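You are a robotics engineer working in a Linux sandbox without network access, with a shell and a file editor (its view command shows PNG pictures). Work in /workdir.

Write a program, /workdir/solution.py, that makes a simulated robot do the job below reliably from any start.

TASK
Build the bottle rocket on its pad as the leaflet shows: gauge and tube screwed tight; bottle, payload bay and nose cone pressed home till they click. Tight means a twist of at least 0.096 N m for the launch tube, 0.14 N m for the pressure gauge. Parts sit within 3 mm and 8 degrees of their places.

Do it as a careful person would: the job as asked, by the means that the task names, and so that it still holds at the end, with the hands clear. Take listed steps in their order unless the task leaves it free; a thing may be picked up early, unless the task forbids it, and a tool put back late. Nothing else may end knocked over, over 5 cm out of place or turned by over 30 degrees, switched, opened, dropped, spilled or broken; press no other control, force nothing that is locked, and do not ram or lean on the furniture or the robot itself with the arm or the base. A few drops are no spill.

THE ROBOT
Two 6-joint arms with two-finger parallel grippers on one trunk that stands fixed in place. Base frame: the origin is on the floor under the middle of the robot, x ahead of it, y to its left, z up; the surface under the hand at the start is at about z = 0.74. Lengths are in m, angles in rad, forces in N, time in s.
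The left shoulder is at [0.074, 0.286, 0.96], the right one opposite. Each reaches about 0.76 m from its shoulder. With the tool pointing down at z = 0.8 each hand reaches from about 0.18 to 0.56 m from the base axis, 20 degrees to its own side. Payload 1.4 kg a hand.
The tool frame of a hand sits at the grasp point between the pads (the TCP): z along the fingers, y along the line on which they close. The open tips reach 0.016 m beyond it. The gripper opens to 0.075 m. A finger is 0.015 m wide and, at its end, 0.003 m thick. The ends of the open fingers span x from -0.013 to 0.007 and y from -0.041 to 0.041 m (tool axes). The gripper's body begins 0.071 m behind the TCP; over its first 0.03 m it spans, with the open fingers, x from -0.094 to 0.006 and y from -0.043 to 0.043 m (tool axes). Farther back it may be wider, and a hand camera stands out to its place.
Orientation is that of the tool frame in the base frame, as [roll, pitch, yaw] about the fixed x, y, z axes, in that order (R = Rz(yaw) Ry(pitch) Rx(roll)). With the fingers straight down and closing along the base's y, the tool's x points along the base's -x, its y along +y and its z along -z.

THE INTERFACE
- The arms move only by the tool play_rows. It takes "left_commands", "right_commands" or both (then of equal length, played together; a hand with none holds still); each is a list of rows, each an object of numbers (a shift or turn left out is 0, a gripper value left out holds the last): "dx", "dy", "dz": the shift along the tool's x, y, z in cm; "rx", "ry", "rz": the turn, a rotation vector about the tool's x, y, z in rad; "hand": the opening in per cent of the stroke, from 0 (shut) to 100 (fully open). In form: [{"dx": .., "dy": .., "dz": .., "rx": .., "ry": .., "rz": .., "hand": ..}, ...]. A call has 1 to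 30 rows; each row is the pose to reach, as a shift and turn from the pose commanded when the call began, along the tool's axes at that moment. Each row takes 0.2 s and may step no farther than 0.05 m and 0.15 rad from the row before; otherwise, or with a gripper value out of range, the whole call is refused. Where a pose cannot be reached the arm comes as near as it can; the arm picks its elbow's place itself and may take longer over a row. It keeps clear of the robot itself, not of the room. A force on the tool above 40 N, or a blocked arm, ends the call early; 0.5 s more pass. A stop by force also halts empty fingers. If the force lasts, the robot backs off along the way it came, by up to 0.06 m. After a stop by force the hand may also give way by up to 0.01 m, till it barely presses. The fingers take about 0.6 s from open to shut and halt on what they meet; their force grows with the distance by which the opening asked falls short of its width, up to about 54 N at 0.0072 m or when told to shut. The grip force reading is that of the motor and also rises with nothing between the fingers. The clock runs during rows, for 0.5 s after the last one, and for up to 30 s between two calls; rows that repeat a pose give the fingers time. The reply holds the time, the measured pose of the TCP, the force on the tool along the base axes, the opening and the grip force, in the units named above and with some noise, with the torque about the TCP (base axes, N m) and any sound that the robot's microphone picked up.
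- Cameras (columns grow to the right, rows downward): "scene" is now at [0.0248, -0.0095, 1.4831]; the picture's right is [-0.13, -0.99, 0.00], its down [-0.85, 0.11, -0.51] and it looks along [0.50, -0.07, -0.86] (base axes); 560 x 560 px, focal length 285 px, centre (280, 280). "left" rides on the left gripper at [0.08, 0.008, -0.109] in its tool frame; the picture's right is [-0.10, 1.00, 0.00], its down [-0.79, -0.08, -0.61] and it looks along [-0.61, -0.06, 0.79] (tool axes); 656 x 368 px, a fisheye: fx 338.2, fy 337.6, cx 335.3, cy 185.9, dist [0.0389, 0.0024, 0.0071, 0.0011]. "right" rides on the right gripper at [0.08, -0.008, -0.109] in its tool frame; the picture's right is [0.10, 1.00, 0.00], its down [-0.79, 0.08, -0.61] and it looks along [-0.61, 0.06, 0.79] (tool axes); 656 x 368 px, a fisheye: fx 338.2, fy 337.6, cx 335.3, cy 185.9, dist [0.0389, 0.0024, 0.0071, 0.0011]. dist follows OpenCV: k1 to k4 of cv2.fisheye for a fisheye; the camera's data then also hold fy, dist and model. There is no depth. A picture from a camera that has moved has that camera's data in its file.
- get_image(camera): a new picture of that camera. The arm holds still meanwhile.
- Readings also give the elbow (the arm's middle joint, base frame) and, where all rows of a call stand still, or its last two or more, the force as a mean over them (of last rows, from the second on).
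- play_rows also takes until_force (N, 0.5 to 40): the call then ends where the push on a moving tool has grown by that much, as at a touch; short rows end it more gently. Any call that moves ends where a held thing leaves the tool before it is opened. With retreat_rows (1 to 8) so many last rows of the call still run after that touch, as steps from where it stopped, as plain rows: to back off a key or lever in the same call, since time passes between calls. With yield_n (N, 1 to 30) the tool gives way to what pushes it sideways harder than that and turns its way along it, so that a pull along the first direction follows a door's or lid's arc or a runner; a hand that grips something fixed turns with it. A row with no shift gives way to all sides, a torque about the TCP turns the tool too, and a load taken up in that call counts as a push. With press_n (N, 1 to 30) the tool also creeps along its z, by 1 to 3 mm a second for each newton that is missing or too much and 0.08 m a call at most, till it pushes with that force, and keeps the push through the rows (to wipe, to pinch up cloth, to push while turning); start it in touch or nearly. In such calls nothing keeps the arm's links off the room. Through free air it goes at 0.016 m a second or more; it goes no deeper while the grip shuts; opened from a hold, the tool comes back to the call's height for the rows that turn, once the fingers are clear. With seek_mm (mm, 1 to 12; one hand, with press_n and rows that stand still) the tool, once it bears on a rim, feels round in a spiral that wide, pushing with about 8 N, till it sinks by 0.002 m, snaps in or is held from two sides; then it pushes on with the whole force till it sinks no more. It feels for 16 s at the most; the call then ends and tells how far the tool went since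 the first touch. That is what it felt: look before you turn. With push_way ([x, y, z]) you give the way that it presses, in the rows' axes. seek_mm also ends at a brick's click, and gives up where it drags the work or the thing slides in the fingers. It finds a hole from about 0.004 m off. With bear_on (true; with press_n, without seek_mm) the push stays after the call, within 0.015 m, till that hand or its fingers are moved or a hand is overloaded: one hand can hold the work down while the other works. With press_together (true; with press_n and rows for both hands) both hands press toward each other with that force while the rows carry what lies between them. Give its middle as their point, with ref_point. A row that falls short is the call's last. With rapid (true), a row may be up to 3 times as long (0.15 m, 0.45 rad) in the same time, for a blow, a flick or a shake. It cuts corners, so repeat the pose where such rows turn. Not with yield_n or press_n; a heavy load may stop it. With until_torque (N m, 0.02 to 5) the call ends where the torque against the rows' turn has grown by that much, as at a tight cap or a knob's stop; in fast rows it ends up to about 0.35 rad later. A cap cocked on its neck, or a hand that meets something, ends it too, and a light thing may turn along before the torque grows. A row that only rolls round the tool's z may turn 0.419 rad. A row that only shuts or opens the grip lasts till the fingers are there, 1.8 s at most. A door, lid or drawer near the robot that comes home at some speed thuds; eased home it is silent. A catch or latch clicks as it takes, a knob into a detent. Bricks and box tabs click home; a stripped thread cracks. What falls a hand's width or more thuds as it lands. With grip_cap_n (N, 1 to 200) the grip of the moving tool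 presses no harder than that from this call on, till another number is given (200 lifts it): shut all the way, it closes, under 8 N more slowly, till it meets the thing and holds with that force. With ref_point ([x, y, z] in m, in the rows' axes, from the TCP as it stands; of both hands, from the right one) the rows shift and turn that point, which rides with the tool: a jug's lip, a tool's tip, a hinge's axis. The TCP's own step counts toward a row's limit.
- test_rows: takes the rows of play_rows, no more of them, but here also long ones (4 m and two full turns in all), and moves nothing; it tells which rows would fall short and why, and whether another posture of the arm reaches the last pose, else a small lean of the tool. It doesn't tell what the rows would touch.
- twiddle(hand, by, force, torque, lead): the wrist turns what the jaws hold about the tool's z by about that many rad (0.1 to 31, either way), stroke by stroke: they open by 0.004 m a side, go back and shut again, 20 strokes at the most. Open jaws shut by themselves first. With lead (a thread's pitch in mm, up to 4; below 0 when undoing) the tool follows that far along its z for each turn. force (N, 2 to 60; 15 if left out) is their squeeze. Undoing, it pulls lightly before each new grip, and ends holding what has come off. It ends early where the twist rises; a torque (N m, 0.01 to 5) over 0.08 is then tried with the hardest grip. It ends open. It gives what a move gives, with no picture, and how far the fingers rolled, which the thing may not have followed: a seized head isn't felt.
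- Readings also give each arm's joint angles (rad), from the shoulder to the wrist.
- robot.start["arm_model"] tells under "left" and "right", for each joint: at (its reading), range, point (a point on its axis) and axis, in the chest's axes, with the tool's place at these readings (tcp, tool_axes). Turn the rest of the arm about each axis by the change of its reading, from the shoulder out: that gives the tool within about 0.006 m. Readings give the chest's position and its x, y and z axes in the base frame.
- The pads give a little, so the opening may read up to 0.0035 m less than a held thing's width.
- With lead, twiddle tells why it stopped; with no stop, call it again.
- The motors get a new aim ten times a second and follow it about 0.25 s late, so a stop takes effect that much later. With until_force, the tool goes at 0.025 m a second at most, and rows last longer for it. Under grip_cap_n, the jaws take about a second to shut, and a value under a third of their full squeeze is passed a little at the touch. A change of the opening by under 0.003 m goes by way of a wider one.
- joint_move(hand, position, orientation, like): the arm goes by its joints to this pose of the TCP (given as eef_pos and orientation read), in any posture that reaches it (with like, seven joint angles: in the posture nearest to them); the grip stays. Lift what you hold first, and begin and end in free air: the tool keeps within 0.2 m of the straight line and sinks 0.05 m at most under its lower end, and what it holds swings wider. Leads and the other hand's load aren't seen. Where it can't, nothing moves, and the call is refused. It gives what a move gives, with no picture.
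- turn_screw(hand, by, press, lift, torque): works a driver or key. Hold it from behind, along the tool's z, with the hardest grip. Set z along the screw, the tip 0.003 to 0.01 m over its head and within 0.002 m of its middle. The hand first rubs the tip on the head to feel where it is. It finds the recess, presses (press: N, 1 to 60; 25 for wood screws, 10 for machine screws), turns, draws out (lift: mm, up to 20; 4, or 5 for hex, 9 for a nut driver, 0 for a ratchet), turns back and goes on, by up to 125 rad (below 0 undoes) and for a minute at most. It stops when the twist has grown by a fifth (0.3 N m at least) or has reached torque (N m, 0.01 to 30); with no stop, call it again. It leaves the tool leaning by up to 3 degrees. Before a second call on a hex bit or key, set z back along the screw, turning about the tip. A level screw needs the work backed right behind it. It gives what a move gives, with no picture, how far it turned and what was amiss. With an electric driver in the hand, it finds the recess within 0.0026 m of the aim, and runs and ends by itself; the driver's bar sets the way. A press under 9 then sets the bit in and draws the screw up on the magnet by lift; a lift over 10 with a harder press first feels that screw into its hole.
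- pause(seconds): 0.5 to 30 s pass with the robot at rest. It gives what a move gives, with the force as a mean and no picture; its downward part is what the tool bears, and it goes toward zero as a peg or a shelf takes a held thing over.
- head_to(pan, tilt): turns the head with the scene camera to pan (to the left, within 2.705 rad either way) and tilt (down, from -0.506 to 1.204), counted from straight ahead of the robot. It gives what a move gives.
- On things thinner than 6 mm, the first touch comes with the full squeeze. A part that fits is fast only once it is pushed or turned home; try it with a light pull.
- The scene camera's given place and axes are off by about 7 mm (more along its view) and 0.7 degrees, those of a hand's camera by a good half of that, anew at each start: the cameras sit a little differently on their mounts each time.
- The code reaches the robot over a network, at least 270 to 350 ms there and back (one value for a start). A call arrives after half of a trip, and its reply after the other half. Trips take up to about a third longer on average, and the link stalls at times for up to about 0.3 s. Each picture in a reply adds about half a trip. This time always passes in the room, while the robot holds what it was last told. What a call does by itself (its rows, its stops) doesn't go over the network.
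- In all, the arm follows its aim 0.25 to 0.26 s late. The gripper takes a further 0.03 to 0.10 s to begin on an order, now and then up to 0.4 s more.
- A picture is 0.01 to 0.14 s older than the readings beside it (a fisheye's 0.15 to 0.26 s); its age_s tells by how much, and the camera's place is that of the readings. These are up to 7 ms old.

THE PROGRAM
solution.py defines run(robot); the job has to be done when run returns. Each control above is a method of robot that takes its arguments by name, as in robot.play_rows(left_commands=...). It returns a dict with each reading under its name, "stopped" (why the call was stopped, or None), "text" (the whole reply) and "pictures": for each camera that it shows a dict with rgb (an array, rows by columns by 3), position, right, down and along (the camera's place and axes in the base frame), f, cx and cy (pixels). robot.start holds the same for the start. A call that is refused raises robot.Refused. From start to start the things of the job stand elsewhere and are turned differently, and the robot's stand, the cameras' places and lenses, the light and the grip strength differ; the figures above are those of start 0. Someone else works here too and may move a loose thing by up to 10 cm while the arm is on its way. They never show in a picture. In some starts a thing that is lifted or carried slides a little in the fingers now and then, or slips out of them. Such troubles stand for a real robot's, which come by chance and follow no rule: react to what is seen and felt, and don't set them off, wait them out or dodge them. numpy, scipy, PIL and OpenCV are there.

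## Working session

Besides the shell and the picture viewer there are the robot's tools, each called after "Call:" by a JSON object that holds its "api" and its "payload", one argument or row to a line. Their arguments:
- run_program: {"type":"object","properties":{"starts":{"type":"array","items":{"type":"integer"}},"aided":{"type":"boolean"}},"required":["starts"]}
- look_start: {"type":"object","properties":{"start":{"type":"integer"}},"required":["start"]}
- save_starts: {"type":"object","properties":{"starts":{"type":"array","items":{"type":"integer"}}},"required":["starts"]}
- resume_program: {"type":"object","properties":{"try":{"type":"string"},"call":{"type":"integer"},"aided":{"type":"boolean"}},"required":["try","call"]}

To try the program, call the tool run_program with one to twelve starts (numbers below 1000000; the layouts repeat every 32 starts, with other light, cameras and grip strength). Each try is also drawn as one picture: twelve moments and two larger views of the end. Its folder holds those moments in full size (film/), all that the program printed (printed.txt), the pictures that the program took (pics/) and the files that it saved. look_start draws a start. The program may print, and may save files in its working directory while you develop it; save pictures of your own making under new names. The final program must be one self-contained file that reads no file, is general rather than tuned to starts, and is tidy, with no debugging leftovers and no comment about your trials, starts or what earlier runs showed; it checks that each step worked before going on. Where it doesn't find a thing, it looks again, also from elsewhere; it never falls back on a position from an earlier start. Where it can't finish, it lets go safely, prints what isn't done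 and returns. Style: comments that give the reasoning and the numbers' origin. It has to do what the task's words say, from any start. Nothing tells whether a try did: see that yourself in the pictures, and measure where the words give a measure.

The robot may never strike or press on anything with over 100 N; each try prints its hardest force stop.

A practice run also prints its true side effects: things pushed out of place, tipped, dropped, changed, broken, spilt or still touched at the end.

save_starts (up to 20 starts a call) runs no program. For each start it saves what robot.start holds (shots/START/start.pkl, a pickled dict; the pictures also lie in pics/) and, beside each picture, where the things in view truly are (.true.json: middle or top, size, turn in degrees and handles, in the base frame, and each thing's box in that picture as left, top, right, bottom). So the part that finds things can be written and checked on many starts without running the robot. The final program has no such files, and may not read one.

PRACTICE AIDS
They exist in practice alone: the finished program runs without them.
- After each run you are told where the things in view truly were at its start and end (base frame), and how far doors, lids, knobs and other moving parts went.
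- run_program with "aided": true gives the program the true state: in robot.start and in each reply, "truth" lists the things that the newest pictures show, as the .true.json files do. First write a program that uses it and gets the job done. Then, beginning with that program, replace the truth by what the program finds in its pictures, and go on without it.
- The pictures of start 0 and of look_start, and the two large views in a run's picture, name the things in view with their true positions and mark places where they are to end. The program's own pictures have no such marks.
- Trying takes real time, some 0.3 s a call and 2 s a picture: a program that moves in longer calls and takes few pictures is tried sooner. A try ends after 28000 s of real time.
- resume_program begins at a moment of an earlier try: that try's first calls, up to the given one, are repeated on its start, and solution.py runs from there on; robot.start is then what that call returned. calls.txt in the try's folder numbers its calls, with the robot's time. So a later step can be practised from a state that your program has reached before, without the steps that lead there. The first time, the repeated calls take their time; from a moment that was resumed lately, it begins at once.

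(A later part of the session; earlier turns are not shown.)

```bash
cd /workdir && cat src/j_plan.py
```

```text
# ---------------------------------------------------------------------------
# Choosing grips, and routes for a thing that one grip can't take all the way
# ---------------------------------------------------------------------------

@dataclass
class Grip:
    pose: np.ndarray    # the tool in the thing's frame
    point: np.ndarray   # the middle between the pads, in the thing's frame
    width: float        # the opening that is read when the thing is held
    opening: float      # the opening with which the fingers pass over it
    back: float         # how far the tool draws back along its z to be clear of it
    cost: float
    shut: float = 0     # the opening that is asked for in order to hold it


# Where each kind is best held, in mm: the point's x and height, the way that the tool leans
# (degrees), how far toward the fingertips the point lies from the TCP, the least height of the tips
# (they stay over the table and over the rim of what the part sinks into), the part's width there,
# and the lean that suits best.
HOLDS = dict(
    gauge=[(0, 22, 0, 5, 9, 40, 10)],
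    tube=[(0, 80, 0, 3, 60, 20, 10)],
    seal=[(0, 4, 0, 12, 0.5, 33, 10), (0, 4, 0, 3, -20, 33, 10)],
    collar=[(0, 40, 0, 3, 20, 48, 15)],
    can=[(0, 52, 45, 4, 30, 61, 20)],
    fin=[(30, 42, 180, 3, 20, 4, 30), (38, 34, 180, 6, 20, 4, -10), (27, 40, 0, 3, 20, 4, -40)],
    bottle=[(0, 115, 0, 3, 80, 52, 30)],
    bay=[(0, 14, 0, 5, 3, 60, 15)],
    ballast=[(0, 13.5, 0, 12.5, 10.3, 43, 10)],
    chute=[(0, 22, 0, 5, 9, 27, 15)],
    nose=[(0, 36, 0, 8, 12, 59, 20)])
# Other places by which a part can be held if it has fallen or is hard to get at: the point's x and
# height, the axes of a tool that would come straight down there, and the width.
ODD_HOLDS = dict(
    gauge=[(0, z, DOWN, width) for z, width in ((17, 40), (25, 40), (6, 23))],
    tube=[(0, z, DOWN, 20) for z in (25, 47, 75)],
    seal=[(0, z, DOWN, 33) for z in (3, 5)],
    collar=[(0, z, DOWN, 48) for z in (12, 26, 41)],
    can=[(0, z, rot_z(45 * DEG) @ DOWN, 61) for z in (9, 31, 55)],
    fin=[(22, 30, DOWN, 4), (42, 18, DOWN, 4), (27.5, 8, rot_z(TURN / 4) @ DOWN, 55),
         (27.5, 16, rot_z(TURN / 4) @ DOWN, 55), (6, 32, rot_x(TURN / 4), 64)],
    bottle=[(0, z, DOWN, 52) for z in (72, 95, 120)],
    bay=[(0, z, DOWN, width) for z, width in ((6, 60), (19, 60), (29, 52))],
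    ballast=[(0, z, DOWN, 43) for z in (4, 9, 14)],
    chute=[(0, z, DOWN, 27) for z in (8, 17, 26)],
    nose=[(0, z, DOWN, 59) for z in (10, 26, 42)])
# Where a fingertip can be put into a part to draw it along: how far on this side of its axis, and how high.
HOLLOWS = dict(seal=(0, 0.005), ballast=(0.003, 0.016), bay=(0.012, 0.029))
# The squeeze in N: gentle for what is hollow or soft, hard for the thin tube that has to be screwed.
SQUEEZE = dict(gauge=20, tube=45, seal=4, collar=10, can=15, fin=20, bottle=12, bay=20, ballast=20,
               chute=10, nose=15)


def tried_grip(kind, pose, point, width, spare, cost):
    """A list with that grip, if the hand then touches the thing with its pads alone."""
    shape = SHAPES[kind]
    balls = placed(pose, hand_balls(min(width + 3, 1.1 * width) * MM))
    back = np.clip(0.028 - carry(inv(pose), shape.corners)[:, 2].min(), 0.04, 0.085)
    # The pads give by about 1 mm, and the bottle a little itself. The seal is squeezed by 1.9 mm:
    # at 0.44 N a mm that holds it, yet leaves it round enough to pass over the tube.
    read = (width - dict(bottle=3, seal=1.9, fin=0.4, tube=2).get(kind, 0.8)) * MM
    grip = Grip(pose, point, read, min((width + spare) * MM, STROKE), back, cost, read * (kind == 'seal'))
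    return [grip] if (shape.distance(balls[:, :3]) - balls[:, 3]).min() > 0 else []


@functools.cache
def good_grips(kind):
    grips = []
    tips = np.array([(x, 0, FINGER[0, 0]) for x in FINGER[0, 1:3]]) * MM
    for (x, z, facing, depth, lowest, width, best), tilt in itertools.product(HOLDS[kind], range(-40, 71, 10)):
        # A shallow grip is taken nearer to the corner of the tips that hangs lowest.
        within = np.array([4 * math.sin(tilt * DEG) * (depth > 10), 0, depth]) * MM
        point = np.array([x, 0, z]) * MM
        pose = frame(point, pointing(facing * DEG, tilt * DEG)) @ frame(-within)
        pose[2, 3] += max(0, lowest * MM - carry(pose, tips)[:, 2].min())
        cost = min(0.5 * ((tilt - best) / 40) ** 2, 1.5) + 0.6 * (depth > 10)
        grips += tried_grip(kind, pose, point, width, 16, cost)
    return grips


@functools.cache
def odd_grips(kind):
    """Grips from all sides, out to the very tips; a round part holds even a little short of its middle."""
    grips = []
    for (x, z, axes, width), tilt in itertools.product(ODD_HOLDS[kind], range(-175, 181, 5)):
        pads = [(0, 4, 0), (0, 9, 0.3), (0, 12.5, 0.8), (4, 13, 1.2), (-3.5, 13, 1.2)]
        if kind != 'fin' and 30 < tilt < 70:
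            pads += [(aside, 15 + 0.08 * width, 3) for aside in (-4, 0)]
        point = np.array([x, 0, z]) * MM
        off_centre = norm(point - SHAPES[kind].centre) / 0.04
        for aside, depth, cost in pads * (tilt % 15 == 0 or 40 < tilt < 60):
            pose = frame(point, axes @ rot_y(tilt * DEG)) @ frame([-aside * MM, 0, -depth * MM])
            grips += tried_grip(kind, pose, point, width, 9, 1.5 + cost + off_centre)
    return grips


def forks():
    """With the bottle on, the fingers can't get round the can. They turn it by forking a fin loosely."""
    return [dataclasses.replace(grip, pose=RAILS[0] @ grip.pose, point=carry(RAILS[0], grip.point),
                                width=0.0065, shut=0.0065) for grip in good_grips('fin')]


def likenesses(kind):
    """The turns about its own axis that make no difference to a thing."""
    return np.arange(0, TURN, dict(fin=TURN, can=TURN / 4).get(kind, SPIN_STEP))


SPIN_STEP = 10 * DEG
LIFT = 0.03         # takes any part out of its holder


@dataclass
class Fit:
    """How a part goes onto its base. Heights are those of its foot over its seat, in m."""
    mouth: float        # where the close fit begins
    clear: float        # where it is above everything
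    play: float         # how far off it may be at the mouth and still go in
    rests: float = 0    # where the hand leaves off lowering it
    push: float = 3     # the force, in N, with which it is pressed down there
    shove: float = 4    # the force with which it is helped on if it sticks before that
    snaps: bool = False
    short: float = 0    # how far short of the middle it is brought to the mouth

    def gate(self):
        """The height at which the part has to be in line."""
        return self.clear if self.clear < self.mouth + 0.01 else self.mouth


SET_DOWN, INTO_RACK = Fit(0.011, 0.004, 0.004, push=1), Fit(0.009, 0.009, 0.0015, push=1)
HOVER = 0.018
COCKED = 6 * DEG    # the task allows 8 degrees


@dataclass
class Station:
    """A pose in which a thing is taken or left, and what that costs with each arm and grip."""
    pose: np.ndarray
    cost: np.ndarray    # by arm and grip
    spin: np.ndarray    # by arm and grip: the best turn of the thing about its own axis
    base: Thing = None  # what it rests on there
    fit: Fit = None
    giver: Arm = None   # for a station in the air: the arm that hands the thing to the other
    turn: float = 0     # how far the base has to be turned first


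class Router:
    """Plans how one thing gets from where it is to where it belongs."""

    def __init__(self, world, thing, held_by=None, odd=False):
        """held_by is the grip in which the thing is now. With odd, odd grips may be used to take it."""
        self.world, self.thing, self.in_hand = world, thing, bool(held_by)
        extra = []
        if held_by:
            extra = [dataclasses.replace(held_by, pose=inv(thing.local), cost=0)]
        elif odd:
            self.grips = odd_grips(thing.kind)
            costs = self.source().cost + [grip.cost for grip in self.grips]
            best = {}       # for each arm and each way of the tool
            for arm, i in zip(*np.unravel_index(np.argsort(costs, None)[:np.isfinite(costs).sum()], costs.shape)):
                best.setdefault((arm, *self.grips[i].pose[:3, 1:3].ravel().round(2)), i)
            extra = [self.grips[i] for i in set(best.values())]
        self.grips = good_grips(thing.kind) + extra
        if thing.kind == 'can' and world.parts['bottle'].built:
            self.grips = forks()

    def costs(self, poses, rise):
        """What it costs each arm to hold the thing at some poses with each grip, to draw back from
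        there, and to lift it. The cost grows from 0 as a joint nears its end or the hand an obstacle."""
        grips = self.grips
        tools = poses[..., None, :, :] @ np.array([grip.pose for grip in grips])
        back = tools @ frame([[0, 0, -grip.back] for grip in grips])
        gaps = np.broadcast_to([grip.opening for grip in grips], tools.shape[:-2])
        costs = np.full((2, *gaps.shape), np.inf)
        for arm, cost in zip(self.world.arms, costs):
            space = Space(self.world, arm, [self.thing], other_arm=False)
            q = arm.solve(np.array([tools, back, shifted(tools, rise * UP)]))
            # Near a straight elbow, a few mm more of reach take a great deal of its range.
            margin = np.minimum(slack(q), 0.5 * (q[..., 2] - 0.45)).min(0)
            able = (margin > 0.02) & (tools[..., 2, 2] < 0.5)
            if able.any():
                q = q[:, able]
                room = np.min([space.clearance(k, gaps[able], grazing=True) for k in q], 0)
                cost[able] = (np.where(room > 0.001, (np.maximum(0.012 - room, 0) / 0.007) ** 2, np.inf)
                              + (np.maximum(0.3 - margin[able], 0) / 0.2) ** 2
                              + 0.3 * (q[0, :, 4] - TURN / 4) ** 2 + 0.08 * q[0, :, 5] ** 2)
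        # After a setback the costs are shaken up, so that the same thing is not tried over and over.
        setbacks = self.world.setbacks
        return costs + max(setbacks - 1, 0) * np.random.default_rng(setbacks).random(costs.shape)

    def station(self, pose, base=None, fit=SET_DOWN, spins=None, to_turn=False):
        """With to_turn, the hand should be able to go on clockwise from there."""
        spins = likenesses(self.thing.kind) if spins is None else spins
        costs = self.costs(spun(pose, spins), max(LIFT, fit.clear + HOVER))
        if to_turn:
            easy = costs < costs.min((0, 1, 2)) + 3
            run = np.cumprod([np.roll(easy, k, 1) for k in range(1, 16)], 0).sum(0) * SPIN_STEP
            costs += 1.5 / (run + 0.3)
        return Station(pose, costs.min(1), spins[costs.argmin(1)], base, fit)

    def source(self):
        pose = self.thing.pose()
        if self.in_hand:
            cost = np.full((2, len(self.grips)), np.inf)
            cost[self.world.arms.index(self.thing.parent), -1] = 0
            return Station(pose, cost, cost)
        return self.station(pose)

    def spots(self):
        """Some free places on the table, well within the area in which things have stood."""
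        world, thing = self.world, self.thing
        hull = ConvexHull(np.array(world.footprint)).equations
        points = grid(np.subtract(*AREA), (np.array(AREA[1]) / 0.01).astype(int), 0.02).reshape(-1, 2)
        points = points[(points @ hull[:, :2].T + hull[:, 2]).max(1) < 0]
        points = np.c_[points, np.full(len(points), TABLE)]
        solids = Space(world, world.arms[0], [thing]).solids
        room = np.min([shape.distance(carry(T, points + z * UP)) - berth
                       for T, shape, berth in solids for z in (0.01, 0.06)], 0)
        spots = []
        for i in np.argsort(-np.minimum(room, 0.09) + 0.02 * points[:, 0]):
            if room[i] > thing.shape.high[0] + 0.02 and all(norm(points[i] - p) > 0.055 for p in spots):
                spots.append(points[i])
        return spots[:24]

    def relays(self):
        """Ever more places where the thing might be set down for a new grip."""
        world, kind = self.world, self.thing.kind
        yield []
        if kind == 'fin':
            rack = world.parts['rack']
            taken = [fin.place() for fin in world.fins if fin.known() and fin.parent not in world.arms]
            yield [self.station(T, rack, INTO_RACK) for T in rack.pose() @ np.array(RACK_SLOTS)
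                   if all(norm(T[:3, 3] - p) > 0.02 for p in taken)]
        spots, step = self.spots(), dict(fin=45, can=30).get(kind, 360)
        spins = likenesses(kind)[::1 if step < 360 else 2]
        yield [self.station(frame(p, rot_z(yaw * DEG)), spins=spins)
               for p in spots for yaw in range(0, 90 if kind == 'can' else 360, step)]
        arms = np.arange(2)[:, None] + np.zeros(len(self.grips))
        yield [Station(None, np.where(arms == i, HANDOVER_COST, np.inf), arms * 0, giver=arm)
               for i, arm in enumerate(world.arms)]

    def route(self, goals):
        """The first leg of the cheapest route to one of some stations."""
        stations = [self.source(), *goals]
        for more in self.relays():
            stations += more
            leg = self.first_leg(stations, len(goals))
            if leg.cost < 2 * LEG_COST + 1.5:
                return leg
        while leg.end and leg.end.giver:
            leg.meeting = self.meeting(leg.arm, leg.grip, leg.then)
            if leg.meeting:
                break
            leg.end.cost[self.world.arms.index(leg.arm), [grip is leg.grip for grip in self.grips]] = np.inf
            leg = self.first_leg(stations, len(goals))
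        return leg

    def first_leg(self, stations, goals):
        """Of the cheapest route from the first station to one of the next so many."""
        price = np.array([grip.cost / 2 for grip in self.grips])
        only_good = np.where(np.arange(len(price)) < len(good_grips(self.thing.kind)), 0, np.inf)
        arrive = np.float32([station.cost + price for station in stations])
        leave = np.float32([np.where(self.world.arms[0] is s.giver, [[np.inf], [0]], [[0], [np.inf]]) + price
                            if s.giver else s.cost + price for s in stations])
        leave[1:] += only_good
        legs = np.array([(arrive + cost).min((1, 2)) for cost in leave]) + LEG_COST
        legs[1:1 + goals] = np.inf
        total, before = dijkstra(np.where(legs < np.inf, legs, 0), indices=0, return_predecessors=True)
        stops = [1 + total[1:1 + goals].argmin()]
        if total[stops[0]] == np.inf:
            return Leg(np.inf)
        while before[stops[0]]:
            stops.insert(0, before[stops[0]])
        at = np.unravel_index((leave[0] + arrive[stops[0]]).argmin(), leave[0].shape)
        end, then, goal = (stations[stop] for stop in (stops[0], stops[:2][-1], stops[-1]))
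        return Leg(total[stops[-1]], self.world.arms[at[0]], self.grips[at[1]], stations[0].spin[at],
                   end, end.spin[at], then, goal)

    def meeting(self, giver, held_by, then):
        """How an arm can hand the thing to the other, for the way on to a station: the pose of the
        giver's tool, and the taker's grip with its turn about the thing's axis. None if it can't."""
        taker = self.world.arms[self.world.arms[0] is giver]
        theirs = placed(held_by.pose, hand_balls(np.array([held_by.width, held_by.opening])))
        theirs = np.vstack([*theirs, theirs[1] - [*held_by.pose[:3, 2] * 0.02, 0]])
        takes = []
        for grip, onward in zip(good_grips(self.thing.kind), then.cost[self.world.arms.index(taker)]):
            for spin in likenesses(self.thing.kind)[::3 if self.thing.kind != 'can' else 1] if onward < np.inf else ():
                pose = spun(np.eye(4), spin) @ grip.pose
                own = np.vstack([placed(pose @ frame([0, 0, -back]), hand_balls(gap))
                                 for back, gap in ((0, grip.width), (0, grip.opening), (0.02, grip.opening))])
                room = room_between(own, theirs)
                if room > 0.002:
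                    takes.append((grip, spin, inv(held_by.pose) @ pose,
                                  grip.cost + onward + (max(0.012 - room, 0) / 0.007) ** 2))
        if not takes:
            return None
        tools = np.array([frame(place, pointing(-giver.side * yaw * DEG, tilt * DEG) @ rot_z(roll * DEG))
                          for place in MEETING_PLACES for yaw in (20, 45, 70, 95) for tilt in (15, 40, 65, 90)
                          for roll in range(-120, 121, 30)])
        q = giver.solve(tools)
        tools, q = tools[slack(q) > 0.15], q[slack(q) > 0.15]
        meets = tools[:, None] @ np.array([take[2] for take in takes])
        r = taker.solve(np.array([meets, meets @ frame([0, 0, -0.08])]))
        margin = np.minimum(slack(r).min(0), slack(q)[:, None])
        costs = (np.where(margin > 0.1, (np.maximum(0.5 - margin, 0) / 0.3) ** 2, np.inf)
                 + [take[3] for take in takes] + 5 * tools[:, None, 2, 3])
        spaces = [Space(self.world, arm, [self.thing], other_arm=False) for arm in (giver, taker)]
        for i, j in zip(*np.unravel_index(np.argsort(costs, None)[:min(np.isfinite(costs).sum(), 300)], costs.shape)):
            links = link_balls(giver.chain(q[i])[0]), link_balls(taker.chain(r[0, i, j])[0])
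            hands = placed(tools[i], BODY_BALLS), placed(meets[i, j], BODY_BALLS)
            if min(spaces[0].clearance(q[i:i + 1], STROKE).min(), spaces[1].clearance(r[:, i, j], STROKE).min(),
                   room_between(np.vstack([links[0], hands[0]]), links[1]),
                   room_between(links[0], hands[1])) > 0.02:
                return tools[i], *takes[j][:2]
        return None

    def hook(self):
        """How best to put the shut fingertips into a low, hollow part and draw it toward a shoulder:
        the arm, the tool's pose in the thing's frame, and the pull. None if there is no way."""
        world, thing, options = self.world, self.thing, []
        yaw, tilt, roll = np.array(list(itertools.product(
            range(-20, 21, 10), range(38, 72, 3), range(-90, 91, 10)))).T * DEG
        for arm in world.arms:
            bearing = heading(thing.place() - shoulder(arm.side))
            pull, (near, height) = -0.06 * level(bearing), HOLLOWS[thing.kind]
            tools = frame(thing.place() + near * unit(pull) + height * UP,
                          pointing(bearing + yaw, tilt) @ rot_z(roll)) @ frame([0, 0, -FINGER[0, 0] * MM])
            q = arm.solve(np.array([shifted(tools, move) for move in (0 * UP, 0.02 * UP, pull / 2, pull)]))
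            able = np.flatnonzero(slack(q).min(0) > 0.1)
            if len(able) and all(world.free(thing, shifted(thing.pose(), k * pull)) for k in (0.6, 1.2)):
                space = Space(world, arm, [thing], other_arm=False)
                room = np.min([space.clearance(k[able], 0.0, grazing=True) for k in q], 0)
                costs = (np.maximum(0.4 - slack(q).min(0)[able], 0) / 0.2) ** 2 + (np.maximum(0.012 - room, 0) / 0.007) ** 2
                options += [(cost + tilt[i], arm, inv(thing.pose()) @ tools[i], pull)
                            for i, cost in zip(able[room > 0.001], costs[room > 0.001])]
        return min(options, key=first)[1:] if options else None

    def swing(self, angle):
        """How best to take hold of the thing to turn it about its axis: the arm, the grip, the turn
        of the thing at which to begin, and how much of angle is done in one stroke."""
        thing, step = self.thing, math.copysign(SPIN_STEP, angle)
        around = np.arange(0, TURN, SPIN_STEP)
        costs = self.costs(spun(thing.pose(), around), 0)
        starts = np.rint(likenesses(thing.kind) / SPIN_STEP).astype(int)
        count = min(math.ceil(angle / step), 18)
        ahead = costs[:, (starts + np.arange(count + 1)[:, None] * int(np.sign(angle))) % len(around)]
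        # What rides on the thing turns with the hand, so it need only be missed at the start.
        riders = self.world.group(thing)[1:]
        for (i, start), (j, grip) in itertools.product(enumerate(starts), enumerate(self.grips * bool(riders))):
            balls = placed(spun(thing.pose(), around[start]) @ grip.pose, hand_balls(grip.opening))
            room = min((r.shape.distance(carry(inv(r.pose()), balls[:, :3])) - balls[:, 3]).min() for r in riders)
            ahead[:, :, i, j] += np.inf if room < 0.001 else (max(0.008 - room, 0) / 0.005) ** 2
        done = np.minimum(np.arange(1, count + 1) * SPIN_STEP, abs(angle))
        worst = np.maximum.accumulate(ahead, 1)[:, 1:]
        total = worst + [grip.cost for grip in self.grips] + (1.5 * min(abs(angle), 3) / done)[:, None, None]
        a, n, i, j = np.unravel_index(total.argmin(), total.shape)
        if total[a, n, i, j] == np.inf:
            raise Trouble(f'no way to turn the {thing.kind}')
        return self.world.arms[a], self.grips[j], around[starts[i]], math.copysign(done[n], angle)


@dataclass
class Leg:
    cost: float             # of the whole route
    arm: Arm = None
    grip: Grip = None
    taken_at: float = 0     # the turn about the thing's own axis with which the grip is taken
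    end: Station = None
    left_at: float = 0      # the same where it is left
    then: Station = None    # the station after that
    goal: Station = None
    meeting: tuple = None   # if the leg ends in the air: see Router.meeting()


LEG_COST, HANDOVER_COST = 2.5, 1.5
MEETING_PLACES = [(x, y, z) for x in (0.33, 0.42) for y in (-0.1, 0.1) for z in (0.93, 1.06)]
```

```bash
cd /workdir && ls runs | tail -30; cat x_seal.py; cat variants.txt; for r in 057_start137 057_start129; do echo "#### $r"; awk '/=== seal/{f=1} /=== collar/{f=0} f' runs/$r/log.txt | cut -c1-170 | head -70; done
```

```text
039_start111
040_start111
041_start111
042_start111
043_start111
044_start111
045_start111
046_start111
047_start111
048_start111
049_start111
050_start111
051_start111
052_start111
053_start111
054_start111
055_start111
056_start111
057_start128
057_start129
057_start131
057_start132
057_start133
057_start134
057_start136
057_start137
057_start148
057_start155
057_start156
057_start157
RESUME=('038_start111',306)
def STOP(job):
    V=[l.split() for l in open('/workdir/variants.txt') if l.strip()]; open('/workdir/variants.txt','w').write(''.join(' '.join(v)+'\n' for v in V[1:]))
    ex,ey,short,rec,cap=map(float,V[0])
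    thing,base=job.parts['seal'],job.parts['tube']; arm=thing.parent; fit=dataclasses.replace(STEPS[2][3],short=short*MM)
    seat=Seat(thing,base,spun(frame(.016*UP),heading((inv(base.pose())@thing.pose())[:3,0])),fit); thing.seat=seat
    start=fit.gate()+0.0115; T=arm.tool
    near=unit(np.cross(T[:3,1],UP)); near*=np.sign(near@(shoulder(arm.side)-T[:3,3])); side=np.cross(UP,near)
    seat.aside=(ex*near+ey*side)*MM
    arm.line(seat.tool(start+0.015),0.01); arm.line(seat.tool(start+0.004)); arm.trim(seat.tool(start+0.004),0.7); arm.line(seat.tool(start))
    arm.play([arm.command]*2,grip_cap_n=cap)
    rows=[]; line=Arm.line
    def spy(*a,**k):
        line(*a,**k); d=(thing.place()-base.place())*1e3; rows.append('%.0f:%.1f,%.1f/%.1f'%(seat.height()*1e3,d@near,d@side,arm.gap*1e3))
    Arm.line=spy; job.sink(seat,start); Arm.line=line
    TAP.get_image(camera='left'); t=[t for t in TAP.truth if t['name']=='neck seal']
    print(V[0],' '.join(rows[3:]),'| true',t and (t[0]['tilt'],round((t[0]['centre'][2]-.786)*1e3,1)))
    if rec:
        try: job.finish(seat)
        except Trouble: job.persist(job.add,*STEPS[2])
    raise Enough
#### 057_start137
[391] === seal
[391] leg 3.6 right tilt 40 goal
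[395] look r | seal 0.80 e[ 1.   4.9 -0.3] t0/0
[401] look r | seal 0.88 e[ 1.1  5.  -0.3] t0/0
[404] gap 31.0
[406] look r | seal 0.80 e[0.7 4.4 1. ] t0/0
[406] leg 2.7 right tilt 39 goal
[408] look r | seal 0.80 e[1.9 4.6 0.9] t1/0 | tube 1.43 e[ 2.9  6.1 -0.1] t0/0
[410] helper worth 2.0 far 0.25
[411] aligned seal aside [0. 0. 0.]
[412] look r | seal 0.77 e[1.8 6.1 0.6] t0/0 | tube 0.85 e[ 2.8  6.1 -0.1] t0/0
[413] look l | seal 0.72 e[2.4 6.4 0.3] t0/0 | tube 1.32 e[ 2.9  6.  -0. ] t0/0
[414]   to 88.5 h 85.6 off [ 0.4 -2. ] [-0.2  0.4  0.1] F [3.4 2.  1. ] 
[415]   to 86.5 h 85.2 off [-0.3 -0. ] [-0.1  0.4  0.2] F [ 0.  -0.2  0.4] 
[416] look r | seal 0.78 e[2.5 6.4 0.5] t0/1 | tube 1.13 e[2.9 6.1 0. ] t0/0
[417] look l | seal 0.59 e[2.6 6.4 0.5] t0/1 | tube 1.28 e[2.9 6.1 0. ] t0/0
[418]   to 84.5 h 83.4 off [-0.4  0.3] [0.1 0.1 0.3] F [0.6 0.  0.8] 
[419]   to 82.5 h 82.7 off [ 0.1 -0.7] [0.1 0.1 0.2] F [-4.5 -2.7 -0.3] 
[420]   to 80.5 h 81.5 off [-0.4  0.8] [ 0.2 -0.1  0.3] F [ 0.4 -1.3  0.3] 
[421]   to 78.5 h 80.8 off [0. 1.] [ 0.3 -0.2  0.3] F [ 0.1 -0.3  0.9] 
[422]   to 76.5 h 79.0 off [-0.3  0.6] [ 0.2 -0.1  0.3] F [ 0.2 -0.2  1.1] 
[423]   to 74.5 h 76.2 off [-0.2  0.6] [ 0.3 -0.2  0.3] F [-1.2 -0.9  0. ] 
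[424]   to 72.5 h 75.2 off [0.1 0.7] [ 0.  -0.5 -0. ] F [ 0.9 -0.3  1.3] 
[425]   to 70.5 h 72.7 off [0.6 0.7] [ 0.  -0.5 -0. ] F [ 0.6 -1.6 -0.2] 
[426]   to 64.8 h 71.1 off [0.7 1.9] [ 0.2 -0.7  0. ] F [4.4 1.5 2.2] 
[427]   to 60.7 h 68.8 off [1.  1.2] [ 0.3 -0.8 -0.1] F [-0.3 -0.3  1.7] 
[431] look l | seal nan e[  3.3   6.1 -64.7] t0/9
[432] look r | seal nan e[  3.2   6.3 -64.7] t0/9
[432] home? seal [-0. -0.  3.] lean 0.0 score nan
[432] helper worth 2.6 far 0.2
[434] look l | seal -0.53 e[  3.2   6.2 -64.7] t0/9
[435] look r | seal nan e[  3.3   6.2 -64.7] t0/9
[435] home? seal [0. 0. 3.] lean 0.0 score -0.53
[435] helper worth 2.7 far 0.2
[437] look l | seal -0.52 e[  3.2   6.2 -64.6] t0/9
[438] look r | seal -0.50 e[  3.2   6.1 -64.7] t0/9
[438] home? seal [0. 0. 3.] lean 0.0 score -0.50
[438]   find seal [(-0.17, [0.53, 0.01]), (0.24, [0.53, 0.01]), (0.29, [0.53, 0.01]), (0.31, [0.53, 0.01]), (0.35, [0.53, 0.01]), (0.35, [0.53, 0.01]), (0.37, [0.53, 0.01
[438] TROUBLE the seal does not sit in its place
[438] === seal
[438] home? seal [ 1.4  1.4 68.3] lean 10.4 score 0.41
[438] leg 3.2 left tilt 50 goal
[441] look l | seal 0.77 e[2.6 7.2 0.7] t10/9
[447] look l | seal 0.64 e[2.6 7.  0.7] t10/9
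[451] gap 32.4
[453] look l | seal 0.35 e[0.1 7.3 2. ] t9/10
[453] leg 2.7 left tilt 49 goal
[454]   >> stopped in row 6 (left hand): the held thing left the tool; the commanded pose is now the measured one
[454] TROUBLE the left arm was stopped: stopped in row 6 (left hand): the held thing left the tool; the commanded pose is now the measured one
[457] look l | seal -0.24 e[ 3.1  2.3 35.2] t3/11
[459] === seal
[459] home? seal [0. 0. 0.] lean 0.0 score nan
[459] helper worth 2.7 far 0.2
[462] look l | seal -0.26 e[ 11.2   0.2 -65.7] t0/11
[462] home? seal [0. 0. 0.] lean 0.0 score -0.26
[462] helper worth 2.7 far 0.2
[464] look l | seal -0.22 e[ 11.2   0.2 -65.7] t0/11
[465] look r | seal 0.12 e[ 10.9  -0.  -71.3] t0/11
[465] home? seal [-0.3 -0.  -5.6] lean 0.4 score 0.12
[465]   find seal [(0.02, [0.53, 0.01]), (-0.1, [0.53, 0.01]), (0.09, [0.53, 0.01]), (0.18, [0.53, 0.01]), (0.47, [0.53, 0.01]), (0.46, [0.53, 0.01]), (0.32, [0.53, 0.01]
[465] home? seal [-4.   7.4 65.8] lean 11.5 score 0.46
[465] leg 3.8 left tilt 60 goal
[468] look l | seal 0.58 e[ 3.9  4.1 -0. ] t11/11
[476] look l | seal 0.43 e[3.7 4.6 0.2] t11/11
[479] gap 32.4
[481]   reconsider seal 118 9 [24. 19. 14. 18. 14. 23.  0.  0.  0.]
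[481] look l | seal 0.42 e[2.8 5.6 1. ] t11/10
[481] leg 4.0 left tilt 64 goal
[482]   >> stopped in row 8 (left hand): the held thing left the tool; the commanded pose is now the measured one
[482] TROUBLE the left arm was stopped: stopped in row 8 (left hand): the held thing left the tool; the commanded pose is now the measured one
#### 057_start129
[256] === seal
[256] leg 3.7 right tilt 30 goal
[259] look r | seal 0.81 e[ 1.2  5.4 -0.3] t0/0
[264] look r | seal 0.75 e[ 1.2  5.4 -0.2] t0/0
[268] gap 30.9
[270] look r | seal 0.67 e[2.2 3.9 2.3] t2/1
[270] leg 2.6 right tilt 29 goal
[272]   reconsider seal 213 4 [57. 68. 41. 42. 21. 22.  0.  0. -3.]
[272] look r | seal 0.57 e[ 5.5  7.2 -1. ] t2/1 | tube 1.07 e[3.  3.5 0.3] t0/0
[274] helper worth 2.7 far 0.25
[275] aligned seal aside [0. 0. 0.]
[276] look r | seal 0.62 e[ 5.7  7.  -1.5] t0/2 | tube 1.09 e[3.  3.5 0.3] t0/0
[277] look l | seal 0.74 e[3.6 4.  1. ] t0/2 | tube 1.17 e[2.9 3.5 0.3] t0/0
[278]   to 88.5 h 90.0 off [-0.5 -2. ] [-0.1  0.3  0.1] F [-1.7 -2.   0.6] 
[279]   to 86.5 h 86.5 off [-0.5 -0.1] [-0.1  0.  -0.2] F [3.8 3.4 1.1] 
[280] look r | seal 0.59 e[3.  4.3 0.9] t0/2 | tube 1.01 e[2.9 3.5 0.3] t0/0
[281] look l | seal 0.70 e[3.  4.3 0.8] t0/2 | tube 1.16 e[2.9 3.5 0.2] t0/0
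[282]   to 84.5 h 84.4 off [ 0. -1.] [-0.3  0.3 -0.2] F [ 1.2 -0.1  0.1] 
[283]   to 82.5 h 82.4 off [-0.5  0.9] [-0.   0.2  0. ] F [ 0.1 -1.6  0.9] 
[284]   to 80.5 h 80.8 off [-0.8  0.3] [-0.   0.2  0. ] F [1.1 0.8 0.2] 
[285]   to 78.5 h 78.2 off [-0.6  0.8] [ 0.   0.1 -0.1] F [-0.6  0.   0.6] 
[286]   to 76.5 h 76.4 off [0.2 1.5] [ 0.1  0.1 -0.1] F [-0.7  0.4  0.6] 
[287]   to 74.5 h 75.2 off [0.2 0.6] [ 0.1  0.1 -0.1] F [-0.3  0.7  0.4] 
[288]   to 72.5 h 73.9 off [0.6 1. ] [ 0.1 -0.1 -0.1] F [0.6 1.1 0.8] 
[289]   to 65.6 h 69.4 off [1.8 2.5] [ 0.5 -0.7 -0.1] F [3.  2.3 2.3] 
[290]   to 63.1 h 69.3 off [3.1 1.2] [ 0.4 -0.6 -0.4] F [-1.  -0.2  2.5] 
[291]   to 60.8 h 68.8 off [2.5 2. ] [ 0.5 -0.7 -0.3] F [0.3 0.5 3. ] 
[295] look l | seal nan e[  3.3   3.5 -66.5] t0/12
[296] look r | seal -0.50 e[  3.1   3.6 -66.5] t0/12
[296] home? seal [-0.  0.  3.] lean 0.0 score -0.50
[296] helper worth 2.3 far 0.25
[298] look l | seal -0.49 e[  3.1   3.6 -66.5] t0/12
[299] look r | seal -0.52 e[  3.1   3.5 -66.5] t0/12
[299] home? seal [ 0. -0.  3.] lean 0.0 score -0.49
[299] helper worth 2.6 far 0.2
[301] look l | seal -0.48 e[  3.1   3.5 -66.5] t0/12
[302] look r | seal -0.54 e[  3.1   3.6 -66.5] t0/12
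[302] home? seal [0. 0. 3.] lean 0.0 score -0.48
[302]   find seal [(-0.19, [0.32, 0.02]), (0.16, [0.32, 0.02]), (0.26, [0.32, 0.02]), (0.31, [0.32, 0.02]), (0.32, [0.32, 0.02]), (0.42, [0.32, 0.02]), (0.43, [0.32, 0.02
[302] TROUBLE the seal does not sit in its place
[302] === seal
[302] home? seal [ 0.1  0.3 70. ] lean 12.6 score 0.43
[302] leg 3.2 left tilt 20 goal
[305] look l | seal 0.31 e[2.4 4.  0.5] t13/12
[310] look l | seal 0.44 e[2.4 4.  0.5] t13/12
[312] gap 31.8
[313]   >> stopped in row 4 (left hand): the held thing left the tool; the commanded pose is now the measured one
[313] TROUBLE the left arm was stopped: stopped in row 4 (left hand): the held thing left the tool; the commanded pose is now the measured one
[316] look l | seal 0.45 e[1.7 4.5 4.9] t10/9
[316] === aside seal
[316] TROUBLE no way to bring the seal to its place
[319] look l | seal 0.41 e[2.1 4.6 4.7] t9/8
[319] === seal
[319] leg 3.6 left tilt 18 goal
[322] look l | seal 0.45 e[2.4 4.  6. ] t0/5 | tube 1.14 e[2.9 3.5 0.2] t0/0
[324] helper worth 2.2 far 0.25
[325] aligned seal aside [0. 0. 0.]
[326] look l | seal 0.44 e[2.6 3.5 5.4] t0/5 | tube 0.77 e[2.9 3.6 0.2] t0/0
[327]   reconsider seal 90 3 [18. 17. 18. 12.  8.  0. 21.  0. 19.]
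[327] look r | seal 0.65 e[1.  2.1 1.3] t32/5 | tube 1.04 e[2.8 3.5 0.2] t0/0
[327] TROUBLE the seal does not sit in the hand as it did
[330]   reconsider seal 202 12 [19. 19. 16. 34.  0. 72.  0. 71.  0.]
[330] look l | seal 0.51 e[ 3.3  4.8 -0.6] t2/5
[331] look r | seal 0.73 e[3.  4.6 0.6] t2/5
[331] === seal
[331] leg 3.3 left tilt 19 goal
[334] look l | seal 0.68 e[2.4 3.4 1.2] t1/3 | tube 0.80 e[2.8 3.6 0.2] t0/0
[336] helper worth 1.6 far 0.36
[337] aligned seal aside [0. 0. 0.]
[338] look l | seal 0.67 e[2.4 3.3 0.5] t1/3 | tube 0.69 e[2.8 3.6 0.2] t0/0
```

```bash
cd /workdir && cat dev.py; cat src/c_parts.py | head -90
```

```text
# ------------------------------- development only -------------------------------
import pickle, time, os, sys, traceback
np.set_printoptions(precision=1, suppress=True, linewidth=220)
NAMES={'launch pad':'pad','neck seal':'seal','release collar':'collar','fin can':'can','rocket fin':'fin','ballast weight':'ballast','rolled parachute':'chute','launch tube':'tube','rocket bottle':'bottle','payload bay':'bay','nose cone':'nose','pressure gauge':'gauge','fin holder':'rack','bottle holder':'stand'}
def snapshot(w):
    M=w.state.members; d=[]
    for m in M:
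        e={k:v for k,v in m.__dict__.items() if k not in('state','parent','shape','robot','fingers','camera','at','seat')}
        if hasattr(m,'parent'): e['parent']=M.index(m.parent) if m.parent else None
        d.append(e)
    return dict(members=d,P=np.float32(w.state.P),colours={M.index(k):v for k,v in w.table_colours.items()},footprint=w.footprint)
def restore(w,s):
    M=w.state.members; w.state.P=np.float64(s['P']); w.table_colours={M[k]:v for k,v in s['colours'].items()}; w.footprint=s['footprint']
    if len(s['members'])<len(M): w.state.P=np.pad(w.state.P,(0,6))
    for m,e in zip(M,s['members']):
        m.__dict__.update(e)
        if isinstance(m,Thing) and 'touched' not in e: m.touched=False
        if isinstance(m,Thing) and 'screwed' not in e: m.screwed=False
        if isinstance(m,Thing) and 'missed_at' not in e: m.missed_at=[]
        if 'parent' in e: m.parent=None if e['parent'] is None else M[e['parent']]
class Tap:
    def __init__(s,robot,n=0): s.robot=robot; s.start=robot.start; s.Refused=robot.Refused; s.n=n; s.truth=None; s.moves=open('moves.pkl','wb'); s.clock=0
    def __getattr__(s,k):
        def call(**kw):
            if s.n>LIMIT or time.time()-T0>60*MINUTES: raise Enough
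            r=getattr(s.robot,k)(**kw); s.n+=1; s.clock=r.get('clock',s.clock)
            if k=='get_image': s.truth=r.get('truth')
            if r.get('stopped') or r.get('heard') or 'out of reach' in r['text']:
                extra=[l for l in r['text'].split('\n') if not l.startswith(('clock','left_','right_','chest','head','truth','left joints','right joints','stops so far'))]
                note('  >>',' '.join(extra)[:230])
            return r
        return call
TAP=None; RESUME=None; STOP=None
BRIEF=[]; LOG=None; LIMIT=1600; T0=time.time(); MINUTES=56
class Enough(BaseException): pass
def note(*a):
    if LOG is None: return
    s=' '.join(map(str,a)); print(f'[{TAP.n}]',s,file=LOG,flush=True)
    if s.startswith('aligned') and BRIEF: BRIEF[-1]+='+'
    if s.startswith(('===','turn can','askew')): BRIEF.append(f"{TAP.n} {s.replace('=== ','').split(' [')[0]}")
    if s.startswith('TROUBLE'): BRIEF.append(f'{TAP.n} !{s[8:75]}')
_study=World.study
def study(w,picture,camera,focus=(),widely=False):
    if TAP is None: return _study(w,picture,camera,focus,widely)
    pickle.dump(dict(n=TAP.n,world=snapshot(w),pic={k:v for k,v in picture.items() if k!='rgb'},camera=w.state.members.index(camera),focus=[w.state.members.index(t) for t in focus],search=widely,truth=TAP.truth,grip=JOB.grip and JOB.grip.__dict__),LOOKS); LOOKS.flush()
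    t=time.process_time(); had=[x for x in w.things if x.found]; v=_study(w,picture,camera,focus,widely); CPU[0]+=time.process_time()-t
    s=f"look {'scene' if camera is w.head_camera else camera.parent.name[0]}"
    for x in w.things:
        if x in focus or x.found!=(x in had):
            s+=f" | {x.kind}{'' if x.found else ' LOST'} {w.scores.get(x,np.nan):.2f}"
            c=[t for t in TAP.truth or [] if NAMES.get(t['name'])==x.kind]
            if c and x.known():
                p=x.middle()+(x.pose()[:3,0]*.01 if x.kind=='pad' else 0); t=min(c,key=lambda t:norm(p-t['centre'])); e=(p-t['centre'])*1e3
                if x.kind in('pad','rack','stand'): e[2]=0
                s+=f" e{e} t{lean(x.pose())/DEG:.0f}/{t['tilt']}"
    if '|' in s: note(s)
    return v
World.study=study
_play=Arm.play
def play(a,commands,**o):
    r=_play(a,commands,**o)
    if TAP: pickle.dump(dict(n=TAP.n,arm=a.name,rows=len(commands),cmd=commands[-1],read=a.reading,tool=a.tool,q=a.q,lead=a.lead,force=a.force,moment=a.moment,gap=a.gap,opt=o,stopped=a.stopped),TAP.moves); TAP.moves.flush()
    return r
Arm.play=play
def mark(job):
    if TAP: pickle.dump(dict(n=TAP.n,world=snapshot(job.world),grip=job.grip and job.grip.__dict__),MARKS); MARKS.flush(); note('mark')
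def done(job,number,kind): return number-5<4-len(job.free_rails()) if kind=='fin' else job.parts[kind].built
def loadall(fn):
    f=open(fn,'rb'); out=[]
    while True:
        try: out.append(pickle.load(f))
        except EOFError: return out
CPU=[0]
def run(robot):
    global TAP,LOOKS,MARKS,JOB,LOG
    LOG=open('log.txt','w')
    LOOKS=open('looks.pkl','wb'); MARKS=open('marks.pkl','wb'); TAP=Tap(robot,RESUME[1] if RESUME else 0); start=robot.start
    if RESUME:
        import glob
        TAP.start=dict(start,pictures=pickle.load(open('/workdir/shots/0/start.pkl','rb'))['pictures'])
    JOB=job=Job(TAP)
    if RESUME:
        m=[m for f in('looks','marks') for m in loadall(f'/workdir/runs/{RESUME[0]}/{f}.pkl') if m['n']==RESUME[1]][-1]; restore(job.world,m['world']); job.survey=lambda:None; job.grip=m['grip'] and Grip(**m['grip'])
        for t in job.world.things:
            if t.built: t.seat=Seat(t,t.parent,t.local,SET_DOWN)
    try: (STOP or Job.work)(job); job.wind_up()
    except (Trouble,Enough) as e: BRIEF.append('END '+repr(e)); traceback.print_exc(file=LOG)
    except Exception: BRIEF.append(traceback.format_exc()[-500:])
    B=[b for i,b in enumerate(BRIEF) if b.split(' ',1)[-1] not in [x.split(' ',1)[-1] for x in BRIEF[max(0,i-2):i]] or 'fin' in b]
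    LOG.flush(); print('; '.join(B)[-1300:],f'| cpu {time.process_time():.0f} real {(time.time()-T0)/60:.0f} min')


# ---------------------------------------------------------------------------
# The things on the table and the robot's own body, as measured from pictures
# ---------------------------------------------------------------------------

# Each part's frame has its origin in the middle of its foot (a fin's: under the back of its
# T-shaped root, x toward the tip). The colour 'any' stands for what is clear or has no one colour.
# 'lit' is white that faces the sky, and so is brighter than the table.
COLOURS = ['table', 'green', 'red', 'yellow', 'blue', 'orange', 'wood', 'white', 'lit', 'grey', 'lead',
           'black', 'brass', 'paper', 'hand', 'any']
WHITE, LIT, ANY = map(COLOURS.index, ('white', 'lit', 'any'))
PAD_TOP = 22 * MM
SOCKET_PLACE, STUD_PLACE = (-0.028, -0.001, PAD_TOP), (0.0835, -0.0365, PAD_TOP)
RACK_SLOTS = [frame([-0.0255, y, 0.006]) for y in (-0.063, -0.021, 0.021, 0.063)]
STAND_HOLE = frame([-0.05, 0, 0.006])
CAN_PIVOT = 0.024 * UP      # over the collar's foot; the can rocks about it as on a ball
RAILS = [frame(0.03075 * level(k * TURN / 4) + 0.0115 * UP, rot_z(k * TURN / 4)) for k in range(4)]


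def ring(colour, inner, outer, height):
    profile = [(inner, 0), (outer, 0), (outer, height), (inner, height), (inner, 0)]
    return Shape().turned(colour, profile, soft=[4]).post(outer, 0, height)


def can_shape():
    can = Shape().turned('blue', [(19.4, 0), (29.7, 0), (29.7, 63), (27.8, 63), (27.8, 12),
                                  (19.4, 2), (19.4, 0)], soft=[4, 5])
    for k, s in itertools.product(range(4), (-1, 1)):
        place = frame(R=rot_z(k * TURN / 4))
        can.box('blue', (28.5, 38), (s * 5.6, s * 8), (8, 55.8), place=place)
        can.box('blue', (35.1, 37.99), (s * 2.65, s * 6), (8.01, 55.79), place=place)
    return can.post(30, 0, 63).solid((-38, 38), (-8, 8), (8, 56)).solid((-8, 8), (-38, 38), (8, 56))


def fin_shape():
    blade = [(3, 0), (55.1, 0), (55.1, 21.2), (11.9, 64), (3, 64)]
    # The root counts as 7 mm longer than it is, so that fingers on the blade keep well off it.
    fin = Shape().box('red', (0, 4.1), (-5, 5), (0, 64)).solid((0, 11.5), (-5, 5), (0, 64))
    for x, z in (55, 26), (45, 37), (34, 48), (23, 58), (13, 64):
        fin.solid((0, x), (-2, 2), (0, z))
    return fin.block('red', [(x, y, z) for x, z in blade for y in (-2, 2)])


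def rack_shape():
    rack = Shape().box('wood', (-42, 42), (-80.5, 80.5), (0, 5.5))
    for slot, s in itertools.product(RACK_SLOTS, (-1, 1)):
        rack.box('wood', (9, 51), (s * 2.5, s * 7), (-1, 9), place=slot, edges=False)
    return rack.solid((-42, 42), (-81, 81), (0, 6)).solid((-17, 26), (-70, 70), (0, 15))


def leaflet_shape():
    """A card that leans back on a folded foot; x runs along it, y away from its reader."""
    slope = frame(R=rot_x(-0.5))
    # Only its lowest part is told by its colour: the rest is full of print, and has the wall behind it.
    sheet = (Shape().box('paper', (-210, 210), (0, 2), (0, 90), place=slope)
             .box('any', (-210, 210), (0, 2), (90, 302), place=slope)
             .box('green', (94, 191), (-0.2, 1), (18, 75), place=slope))
    for z in range(0, 260, 20):
        sheet.solid((-215, 215), (0.54 * z - 3, 190), (z, z + 20))
    return sheet


SHAPES = {name: shape.done() for name, shape in dict(
    pad=Shape().box('green', (-113, 113), (-70, 70), (0, 20.5))
    .solid((-113, 113), (-70, 70), (0, 22)).solid((113, 133), (-30, 30), (0, 16)),
    socket=Shape().turned('grey', [(16.1, -1), (16.1, 20), (11.7, 20), (10.2, 18), (10.2, 2),
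                                   (0, 2)], soft=[4]).post(16, 0, 20),
    stud=Shape().turned('brass', [(5, -1), (5, 9), (4, 10), (0, 10)], soft=[1]).post(6, 0, 12),
    rack=rack_shape(),
    stand=Shape().box('wood', (-85.5, 85.5), (-32, 32), (0, 22))
    .solid((-86, 86), (-32, 32), (0, 22)),
    leaflet=leaflet_shape(),
    rocket=Shape().turned('any', [(0, 0), (30, 0), (30, 180), (0, 180)]).post(30, 0, 180).post(80, 50, 100),
    gauge=Shape().turned('brass', [(0, 0), (11.5, 0), (11.5, 13.2, 'black'), (19.7, 13.2),
                                   (19.7, 28), (18, 28, 'lit'), (0, 28)])
    .post(12, 0, 13).post(20, 13, 28),
    tube=ring('white', 6.5, 10, 95),
    seal=ring('black', 10.5, 16.5, 7.4),
    collar=Shape().turned('yellow', [(17.3, 0), (29.1, 0), (29.1, 4.4), (23.9, 4.4), (23.9, 46),
                                     (17.3, 46), (17.3, 0)], soft=[6]).post(29, 0, 5).post(24, 0, 46),
    can=can_shape(),
    fin=fin_shape(),
    bottle=Shape().turned('any', [(13, 0), (13.9, 12.8, 'red'), (13.9, 16.5, 'any'), (15, 18), (13, 22),
                                  (25, 60), (26, 79.3, 'red'), (26, 88.3, 'any'), (26, 96.3, 'red'),
                                  (26, 105.5, 'any'), (25.5, 132), (18, 139), (0, 139)])
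    .post(16, 0, 40).post(26, 40, 139),
    bay=Shape().turned('white', [(0, 22), (26.9, 22), (26.9, 0), (30.2, 0), (30.2, 24), (26.2, 24),
                                 (26.2, 32.6), (23.3, 32.6), (23.3, 24, 'lit'), (0, 24)], soft=[1])
    .post(30, 0, 24).post(26, 0, 33),
```

```bash
cd /workdir && for r in runs/057_*; do echo "#### $r $(awk '/=== seal/{f=1} f&&/leg/{print; exit}' $r/log.txt)"; awk '/=== seal/{f=1} /=== collar/{f=0} /TROUBLE/{if(f&&g)exit} f&&/aligned/{g=1} f&&g' $r/log.txt | grep -E "  to |home|look" | awk '/  to /{if($5<81.5) printf "%s/%s(%s) ", $3,$5,$0~/F/?"":""; next} /look/&&s==0{next} /home/{print; s=1}' | head -3 | cut -c1-200; done; grep -n "def tap" -A32 old/src_038/m_job.py; grep -n "def pokes" -A32 old/src_038/j_plan.py
```

```text
#### runs/057_start128 [251] leg 3.7 left tilt 30 goal
80.5/81.4() 78.5/79.8() 76.5/78.0() 74.5/77.6() 72.5/75.5() 70.5/73.2() 64.3/71.5() 59.8/65.0() [291] home? seal [-0.2  0.1 -0. ] lean 0.2 score 0.57
#### runs/057_start129 [256] leg 3.7 right tilt 30 goal
80.5/80.8() 78.5/78.2() 76.5/76.4() 74.5/75.2() 72.5/73.9() 65.6/69.4() 63.1/69.3() 60.8/68.8() [296] home? seal [-0.  0.  3.] lean 0.0 score -0.50
[299] home? seal [ 0. -0.  3.] lean 0.0 score -0.49
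[302] home? seal [0. 0. 3.] lean 0.0 score -0.48
#### runs/057_start131 [253] leg 3.7 right tilt 40 goal
84.5/80.2() 82.5/78.1() 80.5/77.7() 78.5/74.9() 70.6/69.9() 67.7/65.2() [318] home? seal [-0.2  0.1  0.2] lean 0.5 score 0.53
#### runs/057_start132 [221] leg 3.6 right tilt 40 goal
#### runs/057_start133 [273] leg 3.8 left tilt 30 goal
78.5/80.1() 76.5/77.9() 74.5/76.6() 72.5/75.3() 70.5/72.7() 64.8/67.7() [313] home? seal [-0.1  0.   0.5] lean 0.3 score 0.45
#### runs/057_start134 [245] leg 3.8 left tilt 30 goal
76.5/77.8() 74.5/78.0() 72.5/77.2() 70.5/76.7() 68.5/71.3() 64.2/66.7() [286] home? seal [-0.1  0.  -0.1] lean 0.8 score 0.46
#### runs/057_start136 [221] leg 3.6 right tilt 40 goal
78.5/80.4() 76.5/78.9() 74.5/78.1() 72.5/76.9() 70.5/75.9() 68.5/73.5() 62.0/70.2() 58.9/62.4() [263] home? seal [-0.2 -0.   0.4] lean 0.8 score 0.56
#### runs/057_start137 [391] leg 3.6 right tilt 40 goal
78.5/80.8() 76.5/79.0() 74.5/76.2() 72.5/75.2() 70.5/72.7() 64.8/71.1() 60.7/68.8() [432] home? seal [-0. -0.  3.] lean 0.0 score nan
[435] home? seal [0. 0. 3.] lean 0.0 score -0.53
[438] home? seal [0. 0. 3.] lean 0.0 score -0.50
#### runs/057_start148 [254] leg 3.7 left tilt 40 goal
80.5/81.4() 78.5/81.3() 76.5/79.0() 74.5/78.2() 72.5/76.8() 70.5/75.3() 68.5/73.5() 62.0/69.4() 59.6/64.0() [331] home? seal [-0.2  0.1 -0.4] lean 0.5 score 0.56
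#### runs/057_start155 [248] leg 4.0 right tilt 40 goal
78.5/79.1() 76.5/77.9() 74.5/77.2() 72.5/74.3() 65.2/70.7() 61.4/63.8() [291] home? seal [-0.1  0.4  0.2] lean 0.3 score 0.65
#### runs/057_start156 [283] leg 3.6 left tilt 40 goal
#### runs/057_start157 [244] leg 3.6 left tilt 40 goal
80.5/81.2() 78.5/79.8() 76.5/79.5() 74.5/78.5() 72.5/76.5() 70.5/76.0() 68.5/75.0() 66.5/73.5() 60.0/70.3() 
207:    def tap(self, seat):
208-        """Free the seal where it has jammed askew on the tube, by a tap on its high side."""
209-        note('=== tap') #DEV
210-        thing, tube = seat.thing, seat.base
211-        high = -unit(thing.pose()[:3, 2] * [1, 1, 0])
212-        rise = (thing.middle() - tube.place())[2]
213-        router = Router(self.world, thing)
214-        router.grips = pokes()
215-        station = router.station(frame(tube.place() + 0.0135 * high + (rise + 0.008) * UP))
216-        costs = station.cost + [grip.cost for grip in router.grips]
217-        i, j = np.unravel_index(costs.argmin(), costs.shape)
218-        if costs[i, j] == np.inf:
219-            raise Trouble('no way to tap the seal down')
220-        arm = self.arms[i]
221-
222-        def aim(height):
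223-            """The tool, with its lowest corner so high over the seal's middle."""
224-            spot = tube.place() + 0.0135 * high + (rise + height) * UP
225-            return spun(frame(spot), station.spin[i, j]) @ router.grips[j].pose
226-
227-        arm.opening = 0
228-        self.travel(arm, aim(0.04))
229-        self.look(arm, tube)
230-        arm.line(aim(0.025))
231-        for height in (0.018, 0.013, 0.008, 0.003, -0.002):
232-            arm.trim(aim((arm.tool[:3, 3] - aim(0)[:3, 3])[2]), 0.7)
233-            arm.line(aim(height), 0.005)
234-            note('  tap', offset(aim(0), arm.tool)[:3] * 1e3, arm.force) #DEV
235-        arm.line(aim(0.04))
236-        self.check_seat(seat)
237-
238-    def screw(self, seat):
239-        """Turn a part clockwise, stroke by stroke, until two strokes running find it tight."""
104:def pokes():
105-    """Ways to put the lowest corner of the shut fingertips on a spot."""
106-    corner = frame(-np.array([FINGER[0, 1], 0, FINGER[0, 0]]) * MM)
107-    return [Grip(frame(R=pointing(0, tilt * DEG)) @ corner, np.zeros(3), 0, 0, 0.03, abs(tilt - 25) / 40)
108-            for tilt in range(15, 56, 10)]
109-
110-
111-def likenesses(kind):
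112-    """The turns about its own axis that make no difference to a thing."""
113-    return np.arange(0, TURN, dict(fin=TURN, can=TURN / 4).get(kind, SPIN_STEP))
114-
115-
116-SPIN_STEP = 10 * DEG
117-LIFT = 0.03         # takes any part out of its holder
118-
119-
120-@dataclass
121-class Fit:
122-    """How a part goes onto its base. Heights are those of its foot over its seat, in m."""
123-    mouth: float        # where the close fit begins
124-    clear: float        # where it is above everything
125-    play: float         # how far off it may be at the mouth and still go in
126-    rests: float = 0    # where the hand leaves off lowering it
127-    push: float = 3     # the force, in N, with which it is pressed down there
128-    shove: float = 4    # the force with which it is helped on if it sticks before that
129-    snaps: bool = False
130-
131-    def gate(self):
132-        """The height at which the part has to be in line."""
133-        return self.clear if self.clear < self.mouth + 0.01 else self.mouth
134-
135-
136-SET_DOWN, INTO_RACK = Fit(0.011, 0.004, 0.004, push=1), Fit(0.009, 0.009, 0.0015, push=1)
```

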